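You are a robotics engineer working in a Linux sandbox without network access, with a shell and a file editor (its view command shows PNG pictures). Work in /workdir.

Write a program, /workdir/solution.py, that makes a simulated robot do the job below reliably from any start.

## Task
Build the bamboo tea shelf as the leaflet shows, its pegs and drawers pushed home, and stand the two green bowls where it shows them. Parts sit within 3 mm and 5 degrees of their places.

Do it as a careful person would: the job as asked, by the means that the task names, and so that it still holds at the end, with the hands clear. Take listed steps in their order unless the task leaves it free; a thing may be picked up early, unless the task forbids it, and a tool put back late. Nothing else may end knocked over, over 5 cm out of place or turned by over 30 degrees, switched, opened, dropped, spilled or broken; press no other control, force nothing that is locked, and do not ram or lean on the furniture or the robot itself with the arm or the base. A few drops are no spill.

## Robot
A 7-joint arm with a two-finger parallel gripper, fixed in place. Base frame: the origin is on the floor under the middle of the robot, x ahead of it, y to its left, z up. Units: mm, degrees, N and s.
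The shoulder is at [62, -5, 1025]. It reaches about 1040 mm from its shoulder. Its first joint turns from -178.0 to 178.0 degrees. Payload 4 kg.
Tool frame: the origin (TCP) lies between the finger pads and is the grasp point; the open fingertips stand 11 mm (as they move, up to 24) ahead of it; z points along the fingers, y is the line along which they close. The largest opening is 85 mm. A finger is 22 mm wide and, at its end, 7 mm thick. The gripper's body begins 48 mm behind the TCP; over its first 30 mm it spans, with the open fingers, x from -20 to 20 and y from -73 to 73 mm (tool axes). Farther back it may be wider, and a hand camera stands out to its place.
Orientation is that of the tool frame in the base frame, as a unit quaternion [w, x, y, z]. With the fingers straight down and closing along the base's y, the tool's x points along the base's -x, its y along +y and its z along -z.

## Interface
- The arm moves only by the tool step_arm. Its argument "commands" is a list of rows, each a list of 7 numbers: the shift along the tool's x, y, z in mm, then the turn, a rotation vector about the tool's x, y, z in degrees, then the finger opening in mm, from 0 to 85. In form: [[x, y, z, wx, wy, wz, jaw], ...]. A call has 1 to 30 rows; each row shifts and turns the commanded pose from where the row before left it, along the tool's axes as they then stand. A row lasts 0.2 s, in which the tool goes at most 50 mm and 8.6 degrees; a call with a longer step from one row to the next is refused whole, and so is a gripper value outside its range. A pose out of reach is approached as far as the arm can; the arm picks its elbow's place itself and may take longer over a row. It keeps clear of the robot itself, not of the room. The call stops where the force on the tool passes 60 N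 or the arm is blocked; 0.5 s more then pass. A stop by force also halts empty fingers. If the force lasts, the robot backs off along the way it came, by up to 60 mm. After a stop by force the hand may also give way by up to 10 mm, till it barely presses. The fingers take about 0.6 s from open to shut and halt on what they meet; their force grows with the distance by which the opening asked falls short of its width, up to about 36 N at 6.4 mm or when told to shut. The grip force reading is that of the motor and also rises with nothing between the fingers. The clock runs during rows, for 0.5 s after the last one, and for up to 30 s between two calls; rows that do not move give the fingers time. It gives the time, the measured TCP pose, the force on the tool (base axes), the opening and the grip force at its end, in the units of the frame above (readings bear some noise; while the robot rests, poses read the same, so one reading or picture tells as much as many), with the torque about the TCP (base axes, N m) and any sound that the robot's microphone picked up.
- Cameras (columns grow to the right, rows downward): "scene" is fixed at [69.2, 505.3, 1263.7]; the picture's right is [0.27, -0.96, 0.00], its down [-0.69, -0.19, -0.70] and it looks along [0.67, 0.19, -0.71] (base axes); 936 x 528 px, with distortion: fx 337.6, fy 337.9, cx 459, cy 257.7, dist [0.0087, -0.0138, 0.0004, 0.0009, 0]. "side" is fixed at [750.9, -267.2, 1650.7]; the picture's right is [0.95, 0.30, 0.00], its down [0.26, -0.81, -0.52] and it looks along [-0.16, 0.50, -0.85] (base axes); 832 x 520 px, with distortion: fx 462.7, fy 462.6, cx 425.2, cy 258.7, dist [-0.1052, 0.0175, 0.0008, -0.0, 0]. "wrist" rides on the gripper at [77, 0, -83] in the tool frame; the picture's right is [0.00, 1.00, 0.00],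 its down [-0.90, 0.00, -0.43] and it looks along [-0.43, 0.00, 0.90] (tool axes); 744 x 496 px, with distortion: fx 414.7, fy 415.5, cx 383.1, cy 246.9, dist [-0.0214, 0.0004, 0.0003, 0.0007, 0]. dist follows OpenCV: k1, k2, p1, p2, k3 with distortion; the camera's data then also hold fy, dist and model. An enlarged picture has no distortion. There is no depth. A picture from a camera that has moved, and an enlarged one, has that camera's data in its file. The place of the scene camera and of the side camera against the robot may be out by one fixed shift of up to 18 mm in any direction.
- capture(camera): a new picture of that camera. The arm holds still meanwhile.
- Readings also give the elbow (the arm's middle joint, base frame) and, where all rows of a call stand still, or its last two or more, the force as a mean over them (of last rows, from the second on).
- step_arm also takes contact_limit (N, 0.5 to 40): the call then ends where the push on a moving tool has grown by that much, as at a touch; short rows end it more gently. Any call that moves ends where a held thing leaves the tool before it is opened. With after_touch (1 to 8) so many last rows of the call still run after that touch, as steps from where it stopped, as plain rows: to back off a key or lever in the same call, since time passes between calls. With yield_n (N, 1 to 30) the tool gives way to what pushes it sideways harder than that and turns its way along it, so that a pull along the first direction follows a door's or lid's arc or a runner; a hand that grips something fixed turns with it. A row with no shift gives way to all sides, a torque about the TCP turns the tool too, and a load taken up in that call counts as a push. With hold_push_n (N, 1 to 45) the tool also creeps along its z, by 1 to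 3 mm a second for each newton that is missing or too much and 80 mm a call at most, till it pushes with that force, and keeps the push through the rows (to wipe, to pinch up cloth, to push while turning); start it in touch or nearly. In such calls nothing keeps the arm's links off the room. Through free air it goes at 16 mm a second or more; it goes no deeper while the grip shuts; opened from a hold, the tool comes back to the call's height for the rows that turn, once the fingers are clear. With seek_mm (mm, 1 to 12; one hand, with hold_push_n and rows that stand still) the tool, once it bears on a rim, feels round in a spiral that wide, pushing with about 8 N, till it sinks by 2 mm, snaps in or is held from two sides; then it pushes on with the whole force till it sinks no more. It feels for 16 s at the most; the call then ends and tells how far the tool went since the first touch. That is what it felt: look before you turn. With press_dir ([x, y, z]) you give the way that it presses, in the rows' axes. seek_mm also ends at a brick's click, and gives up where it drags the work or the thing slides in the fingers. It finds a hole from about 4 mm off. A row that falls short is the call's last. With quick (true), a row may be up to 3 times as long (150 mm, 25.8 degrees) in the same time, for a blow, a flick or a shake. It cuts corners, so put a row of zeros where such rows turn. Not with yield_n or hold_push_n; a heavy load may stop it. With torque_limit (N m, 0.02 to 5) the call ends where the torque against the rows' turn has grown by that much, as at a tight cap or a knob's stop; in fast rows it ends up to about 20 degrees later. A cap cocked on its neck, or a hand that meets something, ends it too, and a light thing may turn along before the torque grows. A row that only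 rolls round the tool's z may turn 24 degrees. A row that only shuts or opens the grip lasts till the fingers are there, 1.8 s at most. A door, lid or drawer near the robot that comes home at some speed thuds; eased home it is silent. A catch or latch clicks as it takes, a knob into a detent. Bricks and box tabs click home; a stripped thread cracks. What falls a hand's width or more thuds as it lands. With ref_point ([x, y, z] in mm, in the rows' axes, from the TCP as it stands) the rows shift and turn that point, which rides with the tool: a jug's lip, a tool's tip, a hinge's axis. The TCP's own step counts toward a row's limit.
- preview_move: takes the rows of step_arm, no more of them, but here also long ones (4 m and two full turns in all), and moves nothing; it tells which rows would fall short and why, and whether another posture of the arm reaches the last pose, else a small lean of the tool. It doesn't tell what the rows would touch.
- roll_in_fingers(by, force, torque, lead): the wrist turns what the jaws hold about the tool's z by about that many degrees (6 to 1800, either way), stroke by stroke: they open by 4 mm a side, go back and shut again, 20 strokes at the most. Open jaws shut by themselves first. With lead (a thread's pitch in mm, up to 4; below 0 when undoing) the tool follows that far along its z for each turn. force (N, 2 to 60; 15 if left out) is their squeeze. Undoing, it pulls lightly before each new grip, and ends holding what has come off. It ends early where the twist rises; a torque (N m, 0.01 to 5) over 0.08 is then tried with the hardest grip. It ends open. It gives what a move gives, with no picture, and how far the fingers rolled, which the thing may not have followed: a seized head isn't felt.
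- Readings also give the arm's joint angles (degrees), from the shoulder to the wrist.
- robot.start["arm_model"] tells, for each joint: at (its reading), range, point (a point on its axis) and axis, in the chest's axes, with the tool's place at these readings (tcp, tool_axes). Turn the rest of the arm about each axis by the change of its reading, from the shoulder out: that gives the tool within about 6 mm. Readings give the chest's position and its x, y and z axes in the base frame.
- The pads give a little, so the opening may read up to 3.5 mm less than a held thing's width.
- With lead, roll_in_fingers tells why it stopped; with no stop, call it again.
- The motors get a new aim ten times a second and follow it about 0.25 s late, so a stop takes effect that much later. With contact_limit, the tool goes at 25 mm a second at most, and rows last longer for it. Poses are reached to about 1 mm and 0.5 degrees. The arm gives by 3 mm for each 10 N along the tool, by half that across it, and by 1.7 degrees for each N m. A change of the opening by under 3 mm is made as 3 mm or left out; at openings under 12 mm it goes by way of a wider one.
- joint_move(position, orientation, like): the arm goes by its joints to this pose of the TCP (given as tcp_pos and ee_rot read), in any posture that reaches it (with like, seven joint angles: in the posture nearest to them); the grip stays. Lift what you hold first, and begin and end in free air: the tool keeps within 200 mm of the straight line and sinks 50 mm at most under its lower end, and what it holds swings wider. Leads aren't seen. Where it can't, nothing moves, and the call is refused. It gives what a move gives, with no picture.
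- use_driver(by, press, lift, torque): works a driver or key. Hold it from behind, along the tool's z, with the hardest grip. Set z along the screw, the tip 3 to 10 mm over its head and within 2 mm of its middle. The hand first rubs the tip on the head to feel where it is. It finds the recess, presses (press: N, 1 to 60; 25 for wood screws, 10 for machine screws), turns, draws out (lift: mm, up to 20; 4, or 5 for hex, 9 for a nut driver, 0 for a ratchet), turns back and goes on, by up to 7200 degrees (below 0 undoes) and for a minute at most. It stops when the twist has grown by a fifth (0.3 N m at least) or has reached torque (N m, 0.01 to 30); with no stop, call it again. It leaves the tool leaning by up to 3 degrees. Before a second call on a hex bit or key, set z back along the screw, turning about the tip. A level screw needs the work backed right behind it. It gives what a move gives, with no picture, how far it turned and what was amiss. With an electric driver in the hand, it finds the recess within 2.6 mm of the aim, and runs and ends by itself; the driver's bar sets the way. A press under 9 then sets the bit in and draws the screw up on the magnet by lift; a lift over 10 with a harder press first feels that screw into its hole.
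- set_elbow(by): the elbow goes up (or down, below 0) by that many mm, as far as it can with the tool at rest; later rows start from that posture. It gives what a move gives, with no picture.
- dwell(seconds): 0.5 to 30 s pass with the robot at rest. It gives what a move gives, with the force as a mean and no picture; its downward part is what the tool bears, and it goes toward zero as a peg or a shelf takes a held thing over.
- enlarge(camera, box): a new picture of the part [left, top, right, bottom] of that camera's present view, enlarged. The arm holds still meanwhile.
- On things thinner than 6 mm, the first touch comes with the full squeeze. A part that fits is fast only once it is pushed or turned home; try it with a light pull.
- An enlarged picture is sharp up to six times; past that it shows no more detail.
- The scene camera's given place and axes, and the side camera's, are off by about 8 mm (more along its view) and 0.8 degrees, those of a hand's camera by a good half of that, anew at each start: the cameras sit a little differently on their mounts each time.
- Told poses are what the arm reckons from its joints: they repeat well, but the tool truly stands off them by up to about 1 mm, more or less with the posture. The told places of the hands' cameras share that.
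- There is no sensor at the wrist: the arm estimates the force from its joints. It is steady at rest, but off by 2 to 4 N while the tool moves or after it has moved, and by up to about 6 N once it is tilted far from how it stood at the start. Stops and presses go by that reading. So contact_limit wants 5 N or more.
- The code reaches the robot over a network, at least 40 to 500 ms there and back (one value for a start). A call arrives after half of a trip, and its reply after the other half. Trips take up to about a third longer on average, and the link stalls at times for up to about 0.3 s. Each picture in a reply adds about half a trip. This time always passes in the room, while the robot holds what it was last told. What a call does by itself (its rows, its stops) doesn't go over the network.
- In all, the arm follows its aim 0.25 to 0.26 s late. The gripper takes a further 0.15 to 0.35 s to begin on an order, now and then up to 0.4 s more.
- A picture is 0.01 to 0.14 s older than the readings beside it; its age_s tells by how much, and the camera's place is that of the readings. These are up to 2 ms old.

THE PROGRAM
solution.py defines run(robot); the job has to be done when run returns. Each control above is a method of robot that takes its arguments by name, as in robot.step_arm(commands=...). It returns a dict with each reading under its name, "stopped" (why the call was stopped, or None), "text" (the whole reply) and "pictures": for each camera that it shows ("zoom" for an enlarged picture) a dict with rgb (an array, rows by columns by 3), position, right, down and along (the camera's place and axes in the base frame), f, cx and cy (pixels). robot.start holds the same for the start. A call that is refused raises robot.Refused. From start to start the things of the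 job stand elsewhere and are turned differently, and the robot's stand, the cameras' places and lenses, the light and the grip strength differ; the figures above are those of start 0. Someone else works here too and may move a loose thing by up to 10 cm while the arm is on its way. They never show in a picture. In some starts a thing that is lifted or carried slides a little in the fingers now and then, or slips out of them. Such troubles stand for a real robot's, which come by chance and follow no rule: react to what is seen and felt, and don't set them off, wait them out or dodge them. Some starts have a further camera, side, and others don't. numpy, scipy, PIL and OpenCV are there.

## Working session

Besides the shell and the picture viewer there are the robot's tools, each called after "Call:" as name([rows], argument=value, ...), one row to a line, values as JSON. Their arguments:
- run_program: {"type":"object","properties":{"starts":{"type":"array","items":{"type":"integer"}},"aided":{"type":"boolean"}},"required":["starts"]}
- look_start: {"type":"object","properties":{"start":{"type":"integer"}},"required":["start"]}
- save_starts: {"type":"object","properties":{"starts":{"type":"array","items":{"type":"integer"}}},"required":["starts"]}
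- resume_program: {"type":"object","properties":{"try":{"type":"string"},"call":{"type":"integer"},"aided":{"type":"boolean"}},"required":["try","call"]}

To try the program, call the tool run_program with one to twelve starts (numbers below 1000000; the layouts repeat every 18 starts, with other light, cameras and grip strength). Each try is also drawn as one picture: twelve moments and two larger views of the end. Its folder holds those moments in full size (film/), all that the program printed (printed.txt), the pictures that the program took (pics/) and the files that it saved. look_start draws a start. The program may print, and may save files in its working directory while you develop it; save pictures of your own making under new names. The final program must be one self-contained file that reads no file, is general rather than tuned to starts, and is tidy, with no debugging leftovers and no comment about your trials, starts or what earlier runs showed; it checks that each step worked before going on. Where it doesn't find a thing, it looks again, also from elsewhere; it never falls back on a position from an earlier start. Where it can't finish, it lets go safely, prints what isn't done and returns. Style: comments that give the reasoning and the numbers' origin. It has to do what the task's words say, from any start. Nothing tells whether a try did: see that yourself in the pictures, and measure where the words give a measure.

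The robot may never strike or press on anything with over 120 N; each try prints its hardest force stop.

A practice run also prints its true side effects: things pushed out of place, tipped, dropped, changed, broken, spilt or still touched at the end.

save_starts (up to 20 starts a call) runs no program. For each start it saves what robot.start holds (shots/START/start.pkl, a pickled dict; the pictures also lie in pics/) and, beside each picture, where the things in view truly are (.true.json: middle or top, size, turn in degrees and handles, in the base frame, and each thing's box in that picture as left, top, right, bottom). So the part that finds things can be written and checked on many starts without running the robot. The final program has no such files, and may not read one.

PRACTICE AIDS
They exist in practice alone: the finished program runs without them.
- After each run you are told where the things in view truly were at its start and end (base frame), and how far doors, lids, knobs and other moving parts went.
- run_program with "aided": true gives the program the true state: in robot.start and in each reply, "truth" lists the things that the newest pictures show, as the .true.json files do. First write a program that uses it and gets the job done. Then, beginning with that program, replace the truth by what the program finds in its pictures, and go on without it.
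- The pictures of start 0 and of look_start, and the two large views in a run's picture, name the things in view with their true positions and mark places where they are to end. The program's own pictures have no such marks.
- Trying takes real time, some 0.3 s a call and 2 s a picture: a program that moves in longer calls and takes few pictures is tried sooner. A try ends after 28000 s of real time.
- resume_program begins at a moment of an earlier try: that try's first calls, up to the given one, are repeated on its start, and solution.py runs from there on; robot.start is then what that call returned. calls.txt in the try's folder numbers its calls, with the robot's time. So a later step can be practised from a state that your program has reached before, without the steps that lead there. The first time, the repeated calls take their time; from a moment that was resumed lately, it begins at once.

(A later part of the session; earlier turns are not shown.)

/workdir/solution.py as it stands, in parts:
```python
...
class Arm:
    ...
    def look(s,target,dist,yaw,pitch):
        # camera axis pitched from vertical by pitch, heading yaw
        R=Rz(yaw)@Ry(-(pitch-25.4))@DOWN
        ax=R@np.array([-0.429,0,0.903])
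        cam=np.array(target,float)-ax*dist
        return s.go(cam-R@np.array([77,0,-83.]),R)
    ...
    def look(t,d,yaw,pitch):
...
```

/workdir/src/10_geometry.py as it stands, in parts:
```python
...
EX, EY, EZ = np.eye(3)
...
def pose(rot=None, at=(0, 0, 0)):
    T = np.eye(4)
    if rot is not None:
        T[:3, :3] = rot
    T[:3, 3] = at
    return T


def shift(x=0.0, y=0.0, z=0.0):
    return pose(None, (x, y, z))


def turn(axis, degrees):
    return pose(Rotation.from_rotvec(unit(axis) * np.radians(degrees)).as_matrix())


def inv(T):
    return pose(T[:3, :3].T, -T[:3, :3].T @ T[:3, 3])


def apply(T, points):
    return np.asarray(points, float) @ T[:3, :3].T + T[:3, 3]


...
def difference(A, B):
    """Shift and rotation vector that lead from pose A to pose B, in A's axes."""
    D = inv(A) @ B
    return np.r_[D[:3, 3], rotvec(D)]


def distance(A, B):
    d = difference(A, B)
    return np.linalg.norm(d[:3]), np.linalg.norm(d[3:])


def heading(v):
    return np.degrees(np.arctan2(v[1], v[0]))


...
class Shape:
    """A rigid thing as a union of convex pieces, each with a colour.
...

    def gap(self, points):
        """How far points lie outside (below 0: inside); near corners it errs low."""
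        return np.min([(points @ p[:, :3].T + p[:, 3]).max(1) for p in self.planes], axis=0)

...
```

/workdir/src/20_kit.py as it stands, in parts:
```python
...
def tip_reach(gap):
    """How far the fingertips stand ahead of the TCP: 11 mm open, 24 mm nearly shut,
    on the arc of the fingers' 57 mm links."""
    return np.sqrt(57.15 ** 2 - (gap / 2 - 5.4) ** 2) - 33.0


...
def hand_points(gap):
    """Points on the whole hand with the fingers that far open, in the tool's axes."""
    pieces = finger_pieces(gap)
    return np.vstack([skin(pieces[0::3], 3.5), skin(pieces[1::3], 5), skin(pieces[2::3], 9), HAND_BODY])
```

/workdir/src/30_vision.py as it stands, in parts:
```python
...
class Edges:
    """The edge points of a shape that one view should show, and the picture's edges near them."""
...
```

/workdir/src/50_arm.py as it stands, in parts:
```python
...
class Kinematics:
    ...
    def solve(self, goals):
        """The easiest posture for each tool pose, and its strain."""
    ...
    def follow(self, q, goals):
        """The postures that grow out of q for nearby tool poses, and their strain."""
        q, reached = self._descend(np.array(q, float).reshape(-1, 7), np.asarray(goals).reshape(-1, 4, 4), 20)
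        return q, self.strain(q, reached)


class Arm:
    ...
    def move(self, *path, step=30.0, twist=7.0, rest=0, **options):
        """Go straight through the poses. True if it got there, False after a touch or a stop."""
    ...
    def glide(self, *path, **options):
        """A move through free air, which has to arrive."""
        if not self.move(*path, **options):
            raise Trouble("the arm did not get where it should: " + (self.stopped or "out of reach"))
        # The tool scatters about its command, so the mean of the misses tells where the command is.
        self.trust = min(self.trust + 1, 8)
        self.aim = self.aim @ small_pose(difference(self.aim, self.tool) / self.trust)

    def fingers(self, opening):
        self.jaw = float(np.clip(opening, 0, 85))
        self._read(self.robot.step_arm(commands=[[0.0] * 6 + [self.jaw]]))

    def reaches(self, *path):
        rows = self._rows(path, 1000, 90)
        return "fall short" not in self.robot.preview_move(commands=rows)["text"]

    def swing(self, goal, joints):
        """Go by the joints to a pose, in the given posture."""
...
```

```bash
cd /workdir; python3 - <<'E'
s=open('/workdir/src/10_geometry.py').read()
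s=s.replace('''    def gap(self, points):''','''    @staticmethod
    def union(placed):
        """One shape out of several, each at a pose."""
        whole = Shape([(c, apply(T, v)) for shape, T in placed for c, v in zip(shape.colours, shape.pieces)], 0)
        whole.points = np.vstack([apply(T, shape.points) for shape, T in placed])
        for name in ("along", "normal_a", "normal_b"):
            setattr(whole, name, np.vstack([getattr(shape, name) @ T[:3, :3].T for shape, T in placed]))
        for name in ("facet", "hollow"):
            setattr(whole, name, np.concatenate([getattr(shape, name) for shape, _ in placed]))
        return whole

    def gap(self, points):''')
open('/workdir/src/10_geometry.py','w').write(s)
E
cat > src/60_job.py <<'E'
# ------------------------------------------------------------------ handling

DOWN = np.diag([-1.0, 1, -1, 1])   # fingers down, closing along y, the camera on the -x side


class Thing:
    def __init__(self, kind, T, shape=None):
        self.kind, self.pose, self.shape = kind, T, shape or SHAPES[kind]
        self.place = None      # its place in the shelf's axes, once it is built in


class Grip:
    """A way to hold a part: the tool's pose in the part's axes.

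    at: where the fingertips' lowest edge lies; yaw: 0 closes along the part's y;
    tilt: the lean about the closing line, below 0 toward the camera's side.
    """

    def __init__(self, at, yaw, tilt, width, opening, cost=0.0):
        self.width, self.opening, self.cost = width, opening, cost + (tilt / 25) ** 2
        self.tool = (shift(*at) @ shift(z=11 * abs(np.sin(np.radians(tilt)))) @ turn(EZ, yaw) @ turn(EY, tilt)
                     @ DOWN @ shift(z=-tip_reach(width)))


def raised(T, height):
    return shift(z=height) @ T


def backed(T, way):
    return T @ shift(z=-way)


class Bench:
    """What is on the table, and the moves and looks that every step needs."""

    def __init__(self, robot):
        self.arm = Arm(robot)
        self.things, self.table = [], None
        self.held, self.in_hand = None, None

    def others(self, *leave_out):
        """What may hide a thing from the camera."""
        found = [(t.shape, t.pose, 0.0 if t.place is not None else 1.0) for t in self.things
                 if t not in leave_out and t is not self.held]
        return found

    def room(self, tool, gap, *leave_out):
        """The least distance between the hand at that pose and the things or the table."""
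        points = apply(tool, hand_points(int(round(gap))))
        least = min(30.0, points[:, 2].min() - self.table)
        for thing in self.things:
            if thing not in leave_out and thing is not self.held:
                local = apply(inv(thing.pose), points)
                local = local[((local > thing.shape.lo - least) & (local < thing.shape.hi + least)).all(1)]
                if len(local):
                    least = min(least, thing.shape.gap(local).min())
        return least

    def travel(self, goal, joints=None):
        arm = self.arm
        top = self.table + 230
        if joints is None:
            joints = arm.kinematics.solve(goal)[0][0]
        off, askew = distance(arm.aim, goal)
        if off < 130 and askew < 35 and arm.reaches(goal):
            return arm.glide(goal, rest=1)
        if arm.aim[2, 3] < top:
            arm.move(raised(arm.aim, top - arm.aim[2, 3]), step=40)
        over = raised(goal, max(0, top - goal[2, 3]))
        arm.swing(over, arm.kinematics.follow(joints, over)[0][0])
        arm.glide(goal, step=40, rest=1)
E
cat > dev/debug.py <<'E'

import pickle, os, time as _time
_fit=fit; _count=[0]
def _overlay(view,shape,T,others):
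    im=view.rgb.copy(); e=Edges(view,shape,T,list(others),3)
    if e.count:
        for a,w in zip(e.at,e.weight): cv2.circle(im,(int(a[0]*16),int(a[1]*16)),10,(255,0,0) if w>0.5 else (0,120,255),-1,cv2.LINE_AA,4)
    return im
def fit(shape,start,views,spread,others=(),reach=6.0,lens=None,**kw):
    T,s,n=_fit(shape,start,views,spread,others,reach,lens,**kw)
    if not _quiet[0]:
        name=next((k for k,v in SHAPES.items() if v is shape),'group').replace(' ','_')
        _count[0]+=1
        print(f'   fit{_count[0]:03d} {name} at {np.round(T[:3,3],1)} moved {np.round(difference(start,T),2)} share {s:.2f} n {n} pic {getattr(views[-1],"call",0)}')
        os.makedirs('fits',exist_ok=True)
        cv2.imwrite(f'fits/{_count[0]:03d}.jpg',_overlay(views[-1],shape,T,others)[:,:,::-1],[1,92])
    return T,s,n
_quiet=[False]
class Spy:
    def __init__(s,r): s._r=r; s.start=r.start; s.Refused=r.Refused; s.n=0; s.log=open('moves.txt','w')
    def __getattr__(s,k):
        f=getattr(s._r,k)
        def g(**kw):
            s.n+=1
            try: r=f(**kw)
            except s.Refused as e:
                print(f'   [{s.n}] REFUSED',k,e); raise
            extra=[l for l in r['text'].split('\n') if not l.startswith(('time_s','tcp_pos','ee_rot','contact_force','wrist_torque','finger_gap','gripper_force','joint angles','elbow','chest','joints allow','taken','every row','stopped in row')) and 'times; it has' not in l]
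            if extra: print(f'   [{s.n}] {k}:',extra)
            if r.get('stopped') and 'as much as was asked' not in r['stopped']: print(f'   [{s.n}] STOP',r['stopped'])
            s.log.write(f"{s.n} {k} rows={len(kw.get('commands',[]))} { {a:b for a,b in kw.items() if a in ('contact_limit','hold_push_n','seek_mm')} } t={r.get('time_s')} p={r.get('tcp_pos')} q={r.get('ee_rot')} F={r.get('contact_force')} M={r.get('wrist_torque')} gap={r.get('finger_gap')} gf={r.get('gripper_force')} j={r.get('joint angles')} {'STOP' if r.get('stopped') else ''}\n"); s.log.flush()
            if 'truth' in r: s.truth=r['truth']
            return r
        return g
_look=Arm.look
def _look2(self,box=None):
    v=_look(self,box); v.call=self.robot.n; return v
Arm.look=_look2
np.set_printoptions(precision=2,suppress=True,linewidth=200)
E
cat > dev/exp1.py <<'E'

def from_truth(B,truth):
    B.table=730.0
    for t in truth:
        n=t['name']; T=shift(*t['centre'])@turn(EZ,t['yaw'])
        k={'shelf plinth':'plinth','short upright':n,'tall upright':n,'long shelf board':'long board','short shelf board':'short board','locking peg':'peg','small tea drawer':'drawer','celadon tea bowl':'bowl'}.get(n)
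        if k: B.things.append(Thing(k,T@shift(*-SHAPES[k].middle)))
def run(robot):
    robot=Spy(robot); B=Bench(robot); arm=B.arm
    from_truth(B,robot.start['truth'])
    get=lambda k:[t for t in B.things if t.kind==k and t.place is None]
    pl=get('plinth')[0]; views=[]
    for yaw,tilt in ((90,0),(180,25),(270,0),(180,-5),(90,30)):
        T=shift(*pl.pose[:3,3])@shift(z=20)@turn(EZ,heading(pl.pose[:3,1])+yaw)@turn(EY,tilt)@DOWN@shift(44,0,-155)
        B.travel(T); views.append(arm.look())
    pl.pose,s,n=fit(pl.shape,pl.pose,views,[10,10,10,.1,.1,3],B.others(pl),10,arm.lens); pl.place=np.eye(4)
    print('lens',difference(np.eye(4),arm.lens.fix))
    def pick(th,g):
        arm.jaw=g.opening
        B.travel(backed(th.pose@g.tool,80)); v=arm.look()
        th.pose,s,n=fit(th.shape,th.pose,[v],[5,5,1,.5,.5,3],B.others(th),5)
        T=th.pose@g.tool
        arm.glide(backed(T,35)); print('descend',arm.move(T,step=5,contact_limit=10))
        arm.fingers(0); print('gap',arm.gap,arm.force)
        B.in_hand=inv(arm.tool)@th.pose; B.held=th
        arm.move(raised(arm.aim,15),step=4); arm.glide(raised(arm.aim,60))
    def held_fit(v):
        th=B.held
        T,s,n=fit(th.shape,v.tool@B.in_hand,[v],[2,2,2,2,2,2],[],3); B.in_hand=inv(v.tool)@T
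    def base_fit(v,parts):
        for p in parts:
            p.pose,s,n=fit(p.shape,p.pose,[v],[2,2,1,.3,.3,1],B.others(p)+[(B.held.shape,v.tool@B.in_hand,1.0)],3)
    def insert(goal,depth,offs):
        for k,(dx,dy) in enumerate(offs):
            G=goal@shift(dx,dy)@inv(B.in_hand)
            arm.glide(raised(G,depth+2.5),step=5)
            print('  hover err',difference(raised(goal,depth+2.5),arm.tool@B.in_hand),arm.force)
            ok=arm.move(raised(G,-3),step=2,contact_limit=6)
            d=difference(goal,arm.tool@B.in_hand); print('  peck',k,dx,dy,ok,d,arm.force)
            if d[2]<1.5: break
            arm.move(raised(arm.aim,depth+2.5-d[2]),step=3)
        arm.move(raised(arm.aim,-4),step=1,rest=2); print('  press',difference(goal,arm.tool@B.in_hand),arm.force)
        arm.move(raised(arm.aim,4),step=2,rest=2); print('  ease',difference(goal,arm.tool@B.in_hand),arm.force)
    def release(place):
        th=B.held; th.pose=arm.tool@B.in_hand; arm.fingers(72); B.held=None; th.place=place
        arm.glide(raised(arm.aim,80),rest=1); v=arm.look()
        th.pose=fit(th.shape,th.pose,[v],[2,2,1,1,1,2],B.others(th),3)[0]
        pl.pose=fit(pl.shape,pl.pose,[v],[2,2,1,.2,.2,1],B.others(pl),3)[0]
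        print('RESULT',th.kind,difference(pl.pose@place,th.pose))
    offs=[(0,0),(0.7,0),(-0.7,0),(1.4,0),(-1.4,0),(0,0),(0.4,0.7),(-0.4,-0.7),(2,0),(-2,0)]
    ups=[]
    for x in LOW_X:
        th=max(get('short upright'),key=lambda t:(inv(pl.pose)@t.pose)[0,3])
        pick(th,Grip((0,0,20),180,0,56,74)); place=shift(x,ROW_Y,20)
        B.travel(raised(pl.pose@place@inv(B.in_hand),22)); v=arm.look(); held_fit(v); base_fit(v,[pl])
        insert(pl.pose@place,9,offs); release(place); ups.append(th)
    def board(kind,under,place,gx,gz,depth):
        th=get(kind)[0]
        pick(th,Grip((gx,0,gz),180,0,56,72))
        B.travel(pl.pose@place@shift(25,-70,110)@inv(B.in_hand)); v=arm.look(); held_fit(v); base_fit(v,[pl]+under)
        rel=np.array([difference(pl.pose@u.place,u.pose) for u in under]); print(rel)
        goal=pl.pose@place@shift(*rel[:,:2].mean(0))
        arm.glide(raised(goal@inv(B.in_hand),110))
        insert(goal,depth,offs); release(place); return th
    lb=board('long board',ups,shift(0,ROW_Y,64),0,1,9)
    tall=[]
    for x in TALL_X:
        th=max(get('tall upright'),key=lambda t:(inv(pl.pose)@t.pose)[0,3])
        pick(th,Grip((0,0,40),180,0,56,74)); place=shift(x,ROW_Y,74)
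        B.travel(raised(pl.pose@place@inv(B.in_hand),22)); v=arm.look(); held_fit(v); arm.look([283,170,483,303]); base_fit(v,[lb])
        insert(lb.pose@shift(x,0,10),9,offs); release(place); tall.append(th)
    board('short board',tall,shift(-30,ROW_Y,140),0,-3,34)
    T=pl.pose@shift(30,ROW_Y,155)@turn(EZ,180)@turn(EY,-30)@DOWN@shift(0,0,-79)
    B.travel(T); arm.look([283,180,483,313])
E
cat > dev/build.sh <<'E'
#!/bin/bash
cd /workdir; cat src/*.py "$@" > solution.py; python3 -m py_compile solution.py && echo built; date
E
chmod +x dev/build.sh; dev/build.sh dev/debug.py dev/exp1.py
```

```text
built
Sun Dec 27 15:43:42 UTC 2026
```

Call:
run_program(starts=[1], aided=true)

```text
start 1: the program ran to its end; ended at 350 s after 214 calls; force stops 0; side effects: none; picture: runs/006_start1/film.png
truly, at the start (base frame, mm): shelf plinth middle [520.0, -42.0, 745.0], turned -91.0 degrees; short upright middle [488.0, 270.0, 770.0], turned -90.0 degrees; short upright middle [488.0, 224.0, 770.0], turned -90.0 degrees; short upright middle [488.0, 178.0, 770.0], turned -90.0 degrees; tall upright middle [488.0, 362.0, 793.0], turned -90.0 degrees; tall upright middle [488.0, 316.0, 793.0], turned -90.0 degrees; long shelf board middle [448.0, -254.0, 751.0], turned 4.0 degrees; short shelf board middle [409.0, -345.0, 751.0], turned 4.0 degrees; locking peg middle [350.0, 288.0, 746.0], turned 122.0 degrees; small tea drawer middle [390.0, -481.0, 759.0], turned 92.0 degrees; locking peg middle [352.0, 124.0, 743.0], turned 71.0 degrees; small tea drawer middle [596.0, -454.0, 759.0], turned 101.0 degrees; celadon tea bowl middle [639.0, 299.0, 750.0], turned -14.0 degrees; celadon tea bowl middle [683.0, 143.0, 746.0], turned 22.0 degrees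; second shelf parts board middle [454.0, -345.0, 738.0], turned -86.0 degrees; shelf leaflet middle [805.0, -125.0, 863.0], turned -87.0 degrees
truly, at the end (base frame, mm): shelf plinth middle [520.0, -42.0, 745.0], turned -91.0 degrees; short upright middle [527.0, -157.0, 772.0], turned -92.0 degrees; short upright middle [529.0, -41.0, 772.0], turned -91.0 degrees; short upright middle [533.0, 74.0, 772.0], turned -92.0 degrees; tall upright middle [528.0, -61.0, 855.0], turned -92.0 degrees; tall upright middle [530.0, 0.0, 812.0], turned -91.0 degrees; long shelf board middle [528.0, -40.0, 804.0], turned -92.0 degrees; short shelf board middle [530.0, -3.0, 870.0], turned -92.0 degrees; locking peg middle [350.0, 288.0, 746.0], turned 122.0 degrees; small tea drawer middle [390.0, -481.0, 759.0], turned 92.0 degrees; locking peg middle [352.0, 124.0, 743.0], turned 71.0 degrees; small tea drawer middle [596.0, -454.0, 759.0], turned 101.0 degrees; celadon tea bowl middle [639.0, 299.0, 750.0], turned -14.0 degrees; celadon tea bowl middle [683.0, 143.0, 746.0], turned 22.0 degrees; shelf leaflet middle [805.0, -125.0, 863.0], turned -87.0 degrees; second shelf parts board middle [454.0, -345.0, 738.0], turned -86.0 degrees
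hover err [ 0.   -0.52 -0.61  0.05  0.05 -0.21] [-0.7 -1.5 -1.5]
  peck 7 -0.4 -0.7 False [-0.12 -0.41  7.79  0.14  0.13 -0.05] [-0.2 -0.9  0.8]
  hover err [ 1.52  0.01  0.1   0.05  0.21 -0.21] [0.2 0.2 0.6]
  peck 8 2 0 False [ 0.87  0.01  7.79  0.14  0.13 -0.05] [0.4 0.2 1.4]
  hover err [-2.29 -0.24  0.08 -0.03  0.13 -0.05] [-0.2 -1.  -1.7]
  peck 9 -2 0 False [-2.13  0.15  7.48  0.14  0.13 -0.05] [ 0.2 -0.7  0.4]
   [186] step_arm: ['mean force: [-0.33, 0.22, 0.03]']
  press [-1.84 -0.23  8.08  0.05  0.05 -0.21] [-0.2  0.2  0.1]
   [187] step_arm: ['mean force: [-0.06, 0.11, -1.12]']
  ease [-1.86 -0.12 11.58  0.05  0.05 -0.21] [ 0.1  0.  -1.5]
   [188] step_arm: ['mean force: [0.3, -0.01, -0.7]']
   fit033 tall_upright at [527.9 -68.7 813.8] moved [-1.91  0.03 -1.55 -1.07 -0.47  1.38] share 0.45 n 230 pic 190
   fit034 plinth at [519.  -42.1 729.7] moved [ 0.4  -1.42  0.3  -0.   -0.01 -0.06] share 0.95 n 151 pic 190
RESULT tall upright [-3.77 -0.28 10.16 -1.06 -0.33  1.08]
   fit035 short_board at [ 407.8 -345.2  745.6] moved [-1.21 -0.07 -0.45  0.02  0.13  0.57] share 0.98 n 220 pic 194
descend True
   [197] step_arm: ['mean force: [-0.54, -0.74, -0.52]']
gap 56.0 [-0.4 -0.6 -0.5]
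   [202] step_arm: ['mean force: [0.15, -0.45, -1.01]']
   fit036 short_board at [457.3 -37.6 979.9] moved [ 1.07 -0.25 -0.5   0.42  0.06  0.1 ] share 1.00 n 131 pic 203
   fit037 plinth at [519.8 -42.1 729.7] moved [-0.    0.81  0.01  0.01 -0.    0.09] share 1.00 n 4 pic 203
   fit038 tall_upright at [532.9  49.5 805.3] moved [ 0.91  1.67  0.02 -0.01  0.01 -0.09] share 0.10 n 31 pic 203
   fit039 tall_upright at [527.3 -67.2 813.9] moved [-1.53 -0.62  0.04 -0.02 -0.17 -1.03] share 0.22 n 147 pic 203
[[-2.01  1.86  1.31 -0.11  1.04 -0.59]
 [-5.28 -1.76 10.2  -1.09 -0.5  -0.05]]
  hover err [-0.02  0.18  1.83  0.18 -0.29  0.12] [0.1 0.4 2.3]
  peck 0 0 0 True [-0.51 -0.05 -2.27  0.18 -0.29 -0.04] [-0.2  0.1  3.3]
   [207] step_arm: ['mean force: [-0.21, 0.45, 3.15]']
  press [-0.12 -0.28 -6.67  0.1  -0.21 -0.04] [-0.2  0.4  2.9]
   [208] step_arm: ['mean force: [-0.86, 0.34, -0.39]']
  ease [-0.4  -0.49 -3.38  0.02  0.03  0.12] [-0.9  0.3 -0.4]
   [209] step_arm: ['mean force: [-0.86, 0.33, -0.12]']
   fit040 short_board at [527.5 -11.3 866.9] moved [ 2.68 -1.8   0.47 -0.02 -1.   -0.06] share 0.30 n 138 pic 211
   fit041 plinth at [519.8 -42.1 729.7] moved [ 0.   -0.06  0.    0.   -0.   -0.06] share 0.54 n 69 pic 211
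RESULT short board [-1.36 -2.21 -2.91 -0.   -0.97  0.12]
```

```bash
cd /workdir; d=$(ls -d runs/*/ | tail -1); cut -c1-190 $d/printed.txt
```

```text
   fit001 plinth at [519.2 -42.2 729.7] moved [ 0.24 -0.84 -0.33  0.11  0.07 -0.02] share 0.90 n 1839 pic 19
lens [-2.63  1.2  -0.49 -0.1   0.44 -0.49]
   fit002 short_upright at [488.4 178.4 746.3] moved [-0.38  0.44 -1.73  0.2  -0.12  0.29] share 0.87 n 171 pic 23
descend True
   [26] step_arm: ['mean force: [0.53, -0.59, 0.12]']
gap 56.0 [ 0.5 -0.4  0.1]
   fit003 short_upright at [530.7  72.4 772.2] moved [ 0.66 -0.02 -0.02  0.04 -0.29  0.06] share 0.95 n 125 pic 31
   fit004 plinth at [520.2 -42.6 729.4] moved [ 0.34  1.04 -0.28  0.14  0.03 -0.03] share 0.95 n 120 pic 31
  hover err [-0.54  0.14 -0.27  0.07  0.22  0.02] [ 1.1 -0.1 -1.2]
  peck 0 0 0 True [-0.39  0.38 -1.47 -0.01  0.13  0.02] [-0.1 -1.   2.9]
   [34] step_arm: ['mean force: [-1.95, -1.12, 10.16]']
  press [-0.5   0.68 -1.57 -0.01  0.13  0.02] [-2.  -1.  10.1]
   [35] step_arm: ['mean force: [1.55, -0.43, 3.85]']
  ease [-0.45  0.64 -1.47  0.07  0.22  0.02] [ 1.4 -0.4  3.7]
   [36] step_arm: ['mean force: [0.63, -0.62, 0.06]']
   fit005 short_upright at [532.1  73.4 747.7] moved [-0.77 -0.76 -0.49 -0.27 -0.55  0.26] share 0.95 n 138 pic 38
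   fit006 plinth at [520.3 -41.7 729.1] moved [-0.91  0.12 -0.24 -0.    0.04 -0.02] share 0.93 n 117 pic 38
RESULT short upright [-0.33 -0.29 -1.8  -0.21 -0.37  0.3 ]
   fit007 short_upright at [488.6 224.2 746.3] moved [-0.22  0.6  -1.7   0.25 -0.32  0.37] share 0.88 n 171 pic 42
descend True
   [45] step_arm: ['mean force: [1.11, -1.59, -0.91]']
gap 56.0 [ 1.1 -1.7 -0.8]
   fit008 short_upright at [529.5 -41.9 771.1] moved [ 0.41 -0.05 -0.09 -0.03 -0.19  0.31] share 0.95 n 126 pic 51
   fit009 plinth at [519.4 -42.2 729.6] moved [ 0.56 -0.91  0.49  0.05 -0.01  0.03] share 0.96 n 189 pic 51
  hover err [-0.25  0.3   0.05 -0.   -0.23  0.18] [-0.7 -0.4  0.7]
  peck 0 0 0 True [-0.25  0.59 -1.66 -0.   -0.23  0.18] [-0.5 -0.3  1.8]
   [54] step_arm: ['mean force: [-0.89, -0.46, 10.43]']
  press [-0.22  0.65 -1.76  0.08  0.01  0.18] [-0.9 -0.4 10.6]
   [55] step_arm: ['mean force: [0.67, -0.45, 3.17]']
  ease [-0.37  0.3  -1.55  0.16  0.09  0.18] [ 0.7 -0.5  3.1]
   [56] step_arm: ['mean force: [0.04, 0.01, 1.51]']
   fit010 short_upright at [529.3 -41.5 747.6] moved [-0.61 -0.37 -0.58 -0.41 -0.72 -0.25] share 0.98 n 138 pic 58
   fit011 plinth at [519.6 -42.  729.8] moved [-0.21  0.23  0.14  0.01  0.07 -0.02] share 0.94 n 219 pic 58
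RESULT short upright [-0.8  -0.29 -2.28 -0.27 -0.7  -0.05]
   fit012 short_upright at [488.4 270.3 746.2] moved [-0.28  0.43 -1.76  0.16 -0.28  0.25] share 0.88 n 171 pic 62
descend True
   [65] step_arm: ['mean force: [0.34, -1.06, 0.47]']
gap 56.0 [ 0.2 -1.   0.5]
   fit013 short_upright at [ 526.7 -157.   771.9] moved [ 0.57  0.08  0.03 -0.21 -0.01  0.21] share 0.99 n 126 pic 71
   fit014 plinth at [518.5 -41.5 730.2] moved [-0.54 -1.15  0.47 -0.14  0.19  0.01] share 0.92 n 183 pic 71
  hover err [ 0.36 -0.16 -0.4  -0.14 -0.27  0.21] [ 1.2 -1.1 -0.2]
  peck 0 0 0 True [ 0.29  0.19 -1.2  -0.06 -0.02 -0.19] [ 0.4 -0.7  3.8]
   [74] step_arm: ['mean force: [-1.96, -0.02, 11.24]']
  press [ 0.44  0.53 -1.3  -0.14 -0.11 -0.19] [-1.8 -0.1 11.4]
   [75] step_arm: ['mean force: [1.31, -1.39, 3.65]']
  ease [ 0.44  0.65 -1.2   0.02 -0.11 -0.03] [ 1.3 -1.4  3.6]
   [76] step_arm: ['mean force: [0.89, -0.88, -0.25]']
   fit015 short_upright at [ 526.4 -156.9  747.7] moved [-0.24 -0.59 -0.61 -0.02 -1.   -0.2 ] share 0.96 n 134 pic 78
   fit016 plinth at [518.6 -42.  730.1] moved [ 0.54  0.14 -0.11 -0.1  -0.05 -0.03] share 0.96 n 287 pic 78
RESULT short upright [-0.33 -0.05 -1.78  0.1  -1.06 -0.2 ]
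   fit017 long_board at [ 446.2 -254.   745.2] moved [-1.83  0.1  -0.82  0.07  0.14  0.55] share 0.96 n 275 pic 82
descend True
   [85] step_arm: ['mean force: [1.65, 0.39, 0.78]']
gap 56.0 [1.8 0.5 0.5]
   fit018 long_board at [456.9 -67.2 904.3] moved [ 0.53 -0.06  0.1   0.09  0.08  0.15] share 1.00 n 156 pic 91
   fit019 plinth at [518.9 -41.7 730.4] moved [-0.29  0.21  0.22  0.14 -0.03  0.12] share 0.99 n 123 pic 91
   fit020 short_upright at [532.1  73.4 747.7] moved [0. 0. 0. 0. 0. 0.] share 0.00 n 0 pic 91
   fit021 short_upright at [529.5 -40.9 747.4] moved [-0.58  0.22 -0.15 -0.05  0.01  0.01] share 0.98 n 66 pic 91
   fit022 short_upright at [ 527.6 -157.2  747.8] moved [ 0.18  1.2   0.15 -0.01  0.22  0.41] share 0.87 n 26 pic 91
[[-0.43  1.39 -3.36 -0.17 -0.54  0.2 ]
 [-1.1   0.7  -3.   -0.22 -0.8  -0.14]
 [ 0.18  0.74 -1.93 -0.04 -0.82  0.09]]
  hover err [ 0.05 -0.18  0.68 -0.17  0.1   0.18] [ 0.3 -1.7 -0.5]
  peck 0 0 0 True [-0.44 -0.14 -1.22 -0.    0.1   0.1 ] [ 0.6 -1.2  1.3]
   [95] step_arm: ['mean force: [-2.27, -2.03, 8.8]']
  press [ 0.25  0.37 -1.32 -0.    0.1   0.1 ] [-2.2 -2.   8.8]
   [96] step_arm: ['mean force: [0.82, -1.23, 2.94]']
  ease [ 0.08  0.4  -1.22  0.08  0.02  0.1 ] [ 0.5 -1.3  3. ]
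   [97] step_arm: ['mean force: [0.65, -0.6, 1.57]']
   fit023 long_board at [529.1 -41.2 793.2] moved [-0.7  -0.84  0.04 -0.18 -0.06  0.01] share 0.95 n 267 pic 99
   fit024 plinth at [519.  -41.2 729. ] moved [-0.53  0.11 -1.39  0.03 -0.19  0.04] share 1.00 n 150 pic 99
RESULT long board [-0.31  0.43  0.21 -0.13  0.15  0.07]
   fit025 tall_upright at [488.7 317.3 747.3] moved [-1.29  0.69 -0.16  0.32  0.72  2.41] share 0.73 n 229 pic 103
descend True
   [106] step_arm: ['mean force: [1.52, -0.63, 0.73]']
gap 56.4 [ 1.5 -0.6  0.9]
   fit026 tall_upright at [528.9  46.6 827.8] moved [ 2.4   0.03  1.75  0.08 -1.97  0.06] share 0.85 n 137 pic 112
   fit027 long_board at [530.1 -41.7 793.3] moved [ 0.47  0.98  0.05 -0.01  0.05  0.  ] share 0.97 n 86 pic 112
  hover err [-0.06 -0.34  0.29 -0.13 -0.04 -0.08] [ 0.2 -0.1  0.2]
  peck 0 0 0 False [ 0.66  0.66  1.69 -0.05 -0.28  0.16] [ 0.1 -0.5  0.5]
  hover err [ 0.39  0.44 -0.21  0.04 -0.2   0.24] [ 1.   0.2 -1. ]
  peck 1 0.7 0 False [ 0.97  1.05  1.79  0.03 -0.2   0.08] [0.3 1.1 0.6]
  hover err [-0.1   0.13 -0.51  0.04 -0.2   0.24] [ 0.5  0.2 -0.1]
  peck 2 -0.7 0 False [ 0.76  0.86  1.69 -0.05 -0.28  0.08] [0.2 0.  1.4]
  hover err [ 2.06  0.58 -0.1  -0.06  0.53 -0.24] [ 1.3  0.4 -1.1]
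  peck 3 1.4 0 False [ 1.62  0.99  1.69 -0.14  0.45 -0.16] [1.1 0.1 0.8]
  hover err [-1.65  0.06 -0.42 -0.21  0.04 -0.08] [ 1.6  0.2 -1.4]
  peck 4 -1.4 0 False [-1.29  0.47  9.87 -0.13  0.12 -0.08] [1.1 0.1 0.4]
  hover err [ 0.76  0.58 -0.41 -0.13  0.12 -0.08] [ 0.9  0.2 -1. ]
  peck 5 0 0 False [ 1.02  0.19  1.69 -0.13 -0.04  0.08] [ 0.4 -0.6  1. ]
  hover err [ 1.16  0.78 -0.21 -0.13  0.12 -0.08] [ 0.1 -0.6 -0.9]
  peck 6 0.4 0.7 False [ 0.94  1.48  1.79 -0.13  0.12 -0.08] [0.4 0.  0.7]
  hover err [ 0.28 -0.53 -0.71 -0.13  0.12 -0.16] [ 1.1  0.3 -0.8]
  peck 7 -0.4 -0.7 False [ 0.7   0.59  1.49  0.28 -0.12  0.24] [ 1.  -0.6  0.6]
   [137] step_arm: ['mean force: [-0.83, -0.87, 7.68]']
  press [ 0.58  0.47  1.39  0.36 -0.2   0.24] [-0.9 -0.8  8. ]
   [138] step_arm: ['mean force: [0.58, -0.63, 0.65]']
  ease [ 0.42  0.11  1.59  0.2  -0.04  0.24] [ 0.5 -0.6  0.5]
   [139] step_arm: ['mean force: [0.36, -0.23, 0.16]']
   fit028 tall_upright at [531.3  50.4 805.3] moved [-2.66 -0.3  -0.07 -0.16  0.9  -0.85] share 0.75 n 230 pic 141
   fit029 plinth at [520.4 -41.7 729.4] moved [ 0.51  1.46  0.42 -0.02  0.05 -0.07] share 1.00 n 85 pic 141
RESULT tall upright [-2.56 -0.48  1.6  -0.09  1.02 -0.47]
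   fit030 tall_upright at [488.9 363.5 747.2] moved [-1.54  0.88 -0.33  0.34  0.72  2.62] share 0.76 n 229 pic 145
descend True
   [148] step_arm: ['mean force: [0.04, -0.4, -0.06]']
gap 56.4 [-0.2 -0.3 -0.2]
   fit031 tall_upright at [528.9 -74.2 828.1] moved [ 2.58  0.15  2.12  0.   -1.97 -0.25] share 0.83 n 138 pic 154
   fit032 long_board at [528.6 -42.4 793.9] moved [ 0.79 -1.52  0.64  0.08 -0.08 -0.29] share 0.98 n 104 pic 154
  hover err [-0.3  -0.52 -0.51  0.06  0.05  0.11] [-0.5 -1.1  1.3]
  peck 0 0 0 False [ 0.51  0.66  1.7   0.31 -0.19  0.43] [-0.1 -0.9  1.9]
  hover err [ 0.5   0.05 -0.81 -0.19  0.12 -0.05] [-1.  -0.3 -0.2]
  peck 1 0.7 0 False [0.78 0.9  1.79 0.14 0.13 0.27] [ 0.4 -0.1  1.9]
  hover err [-0.51 -0.23 -0.51  0.06  0.05 -0.05] [-0.4 -1.4 -1.6]
  peck 2 -0.7 0 False [-0.32 -0.21  7.79  0.14  0.13 -0.05] [-0.4 -1.2  0.6]
  hover err [ 1.5   0.04  0.1  -0.03  0.13 -0.05] [-0.6 -0.2 -1.4]
  peck 3 1.4 0 False [ 1.37  0.32  7.89  0.14  0.13 -0.05] [-0.7 -0.1  1. ]
  hover err [-0.91 -0.04 -1.01  0.06  0.05 -0.05] [-0.6 -0.8 -0.8]
  peck 4 -1.4 0 False [-0.94 -0.11  7.58  0.06  0.05 -0.05] [-1.  -0.7  0.7]
  hover err [ 0.68  0.6  -0.61  0.06  0.05 -0.05] [-0.6 -0.6 -1.1]
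  peck 5 0 0 False [ 0.08 -0.31  7.69  0.14  0.13 -0.05] [-0.6 -0.7  0.6]
  hover err [ 0.49  0.71 -0.31 -0.03  0.13 -0.05] [-0.9 -1.2  0.6]
  peck 6 0.4 0.7 False [ 0.54  0.82  7.89  0.06  0.05 -0.05] [-0.9 -1.1  1. ]
  hover err [ 0.   -0.52 -0.61  0.05  0.05 -0.21] [-0.7 -1.5 -1.5]
  peck 7 -0.4 -0.7 False [-0.12 -0.41  7.79  0.14  0.13 -0.05] [-0.2 -0.9  0.8]
  hover err [ 1.52  0.01  0.1   0.05  0.21 -0.21] [0.2 0.2 0.6]
  peck 8 2 0 False [ 0.87  0.01  7.79  0.14  0.13 -0.05] [0.4 0.2 1.4]
  hover err [-2.29 -0.24  0.08 -0.03  0.13 -0.05] [-0.2 -1.  -1.7]
  peck 9 -2 0 False [-2.13  0.15  7.48  0.14  0.13 -0.05] [ 0.2 -0.7  0.4]
   [186] step_arm: ['mean force: [-0.33, 0.22, 0.03]']
  press [-1.84 -0.23  8.08  0.05  0.05 -0.21] [-0.2  0.2  0.1]
   [187] step_arm: ['mean force: [-0.06, 0.11, -1.12]']
  ease [-1.86 -0.12 11.58  0.05  0.05 -0.21] [ 0.1  0.  -1.5]
   [188] step_arm: ['mean force: [0.3, -0.01, -0.7]']
   fit033 tall_upright at [527.9 -68.7 813.8] moved [-1.91  0.03 -1.55 -1.07 -0.47  1.38] share 0.45 n 230 pic 190
   fit034 plinth at [519.  -42.1 729.7] moved [ 0.4  -1.42  0.3  -0.   -0.01 -0.06] share 0.95 n 151 pic 190
RESULT tall upright [-3.77 -0.28 10.16 -1.06 -0.33  1.08]
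   fit035 short_board at [ 407.8 -345.2  745.6] moved [-1.21 -0.07 -0.45  0.02  0.13  0.57] share 0.98 n 220 pic 194
descend True
   [197] step_arm: ['mean force: [-0.54, -0.74, -0.52]']
gap 56.0 [-0.4 -0.6 -0.5]
   [202] step_arm: ['mean force: [0.15, -0.45, -1.01]']
   fit036 short_board at [457.3 -37.6 979.9] moved [ 1.07 -0.25 -0.5   0.42  0.06  0.1 ] share 1.00 n 131 pic 203
   fit037 plinth at [519.8 -42.1 729.7] moved [-0.    0.81  0.01  0.01 -0.    0.09] share 1.00 n 4 pic 203
   fit038 tall_upright at [532.9  49.5 805.3] moved [ 0.91  1.67  0.02 -0.01  0.01 -0.09] share 0.10 n 31 pic 203
   fit039 tall_upright at [527.3 -67.2 813.9] moved [-1.53 -0.62  0.04 -0.02 -0.17 -1.03] share 0.22 n 147 pic 203
[[-2.01  1.86  1.31 -0.11  1.04 -0.59]
 [-5.28 -1.76 10.2  -1.09 -0.5  -0.05]]
  hover err [-0.02  0.18  1.83  0.18 -0.29  0.12] [0.1 0.4 2.3]
  peck 0 0 0 True [-0.51 -0.05 -2.27  0.18 -0.29 -0.04] [-0.2  0.1  3.3]
   [207] step_arm: ['mean force: [-0.21, 0.45, 3.15]']
  press [-0.12 -0.28 -6.67  0.1  -0.21 -0.04] [-0.2  0.4  2.9]
   [208] step_arm: ['mean force: [-0.86, 0.34, -0.39]']
  ease [-0.4  -0.49 -3.38  0.02  0.03  0.12] [-0.9  0.3 -0.4]
   [209] step_arm: ['mean force: [-0.86, 0.33, -0.12]']
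   fit040 short_board at [527.5 -11.3 866.9] moved [ 2.68 -1.8   0.47 -0.02 -1.   -0.06] share 0.30 n 138 pic 211
   fit041 plinth at [519.8 -42.1 729.7] moved [ 0.   -0.06  0.    0.   -0.   -0.06] share 0.54 n 69 pic 211
RESULT short board [-1.36 -2.21 -2.91 -0.   -0.97  0.12]
```

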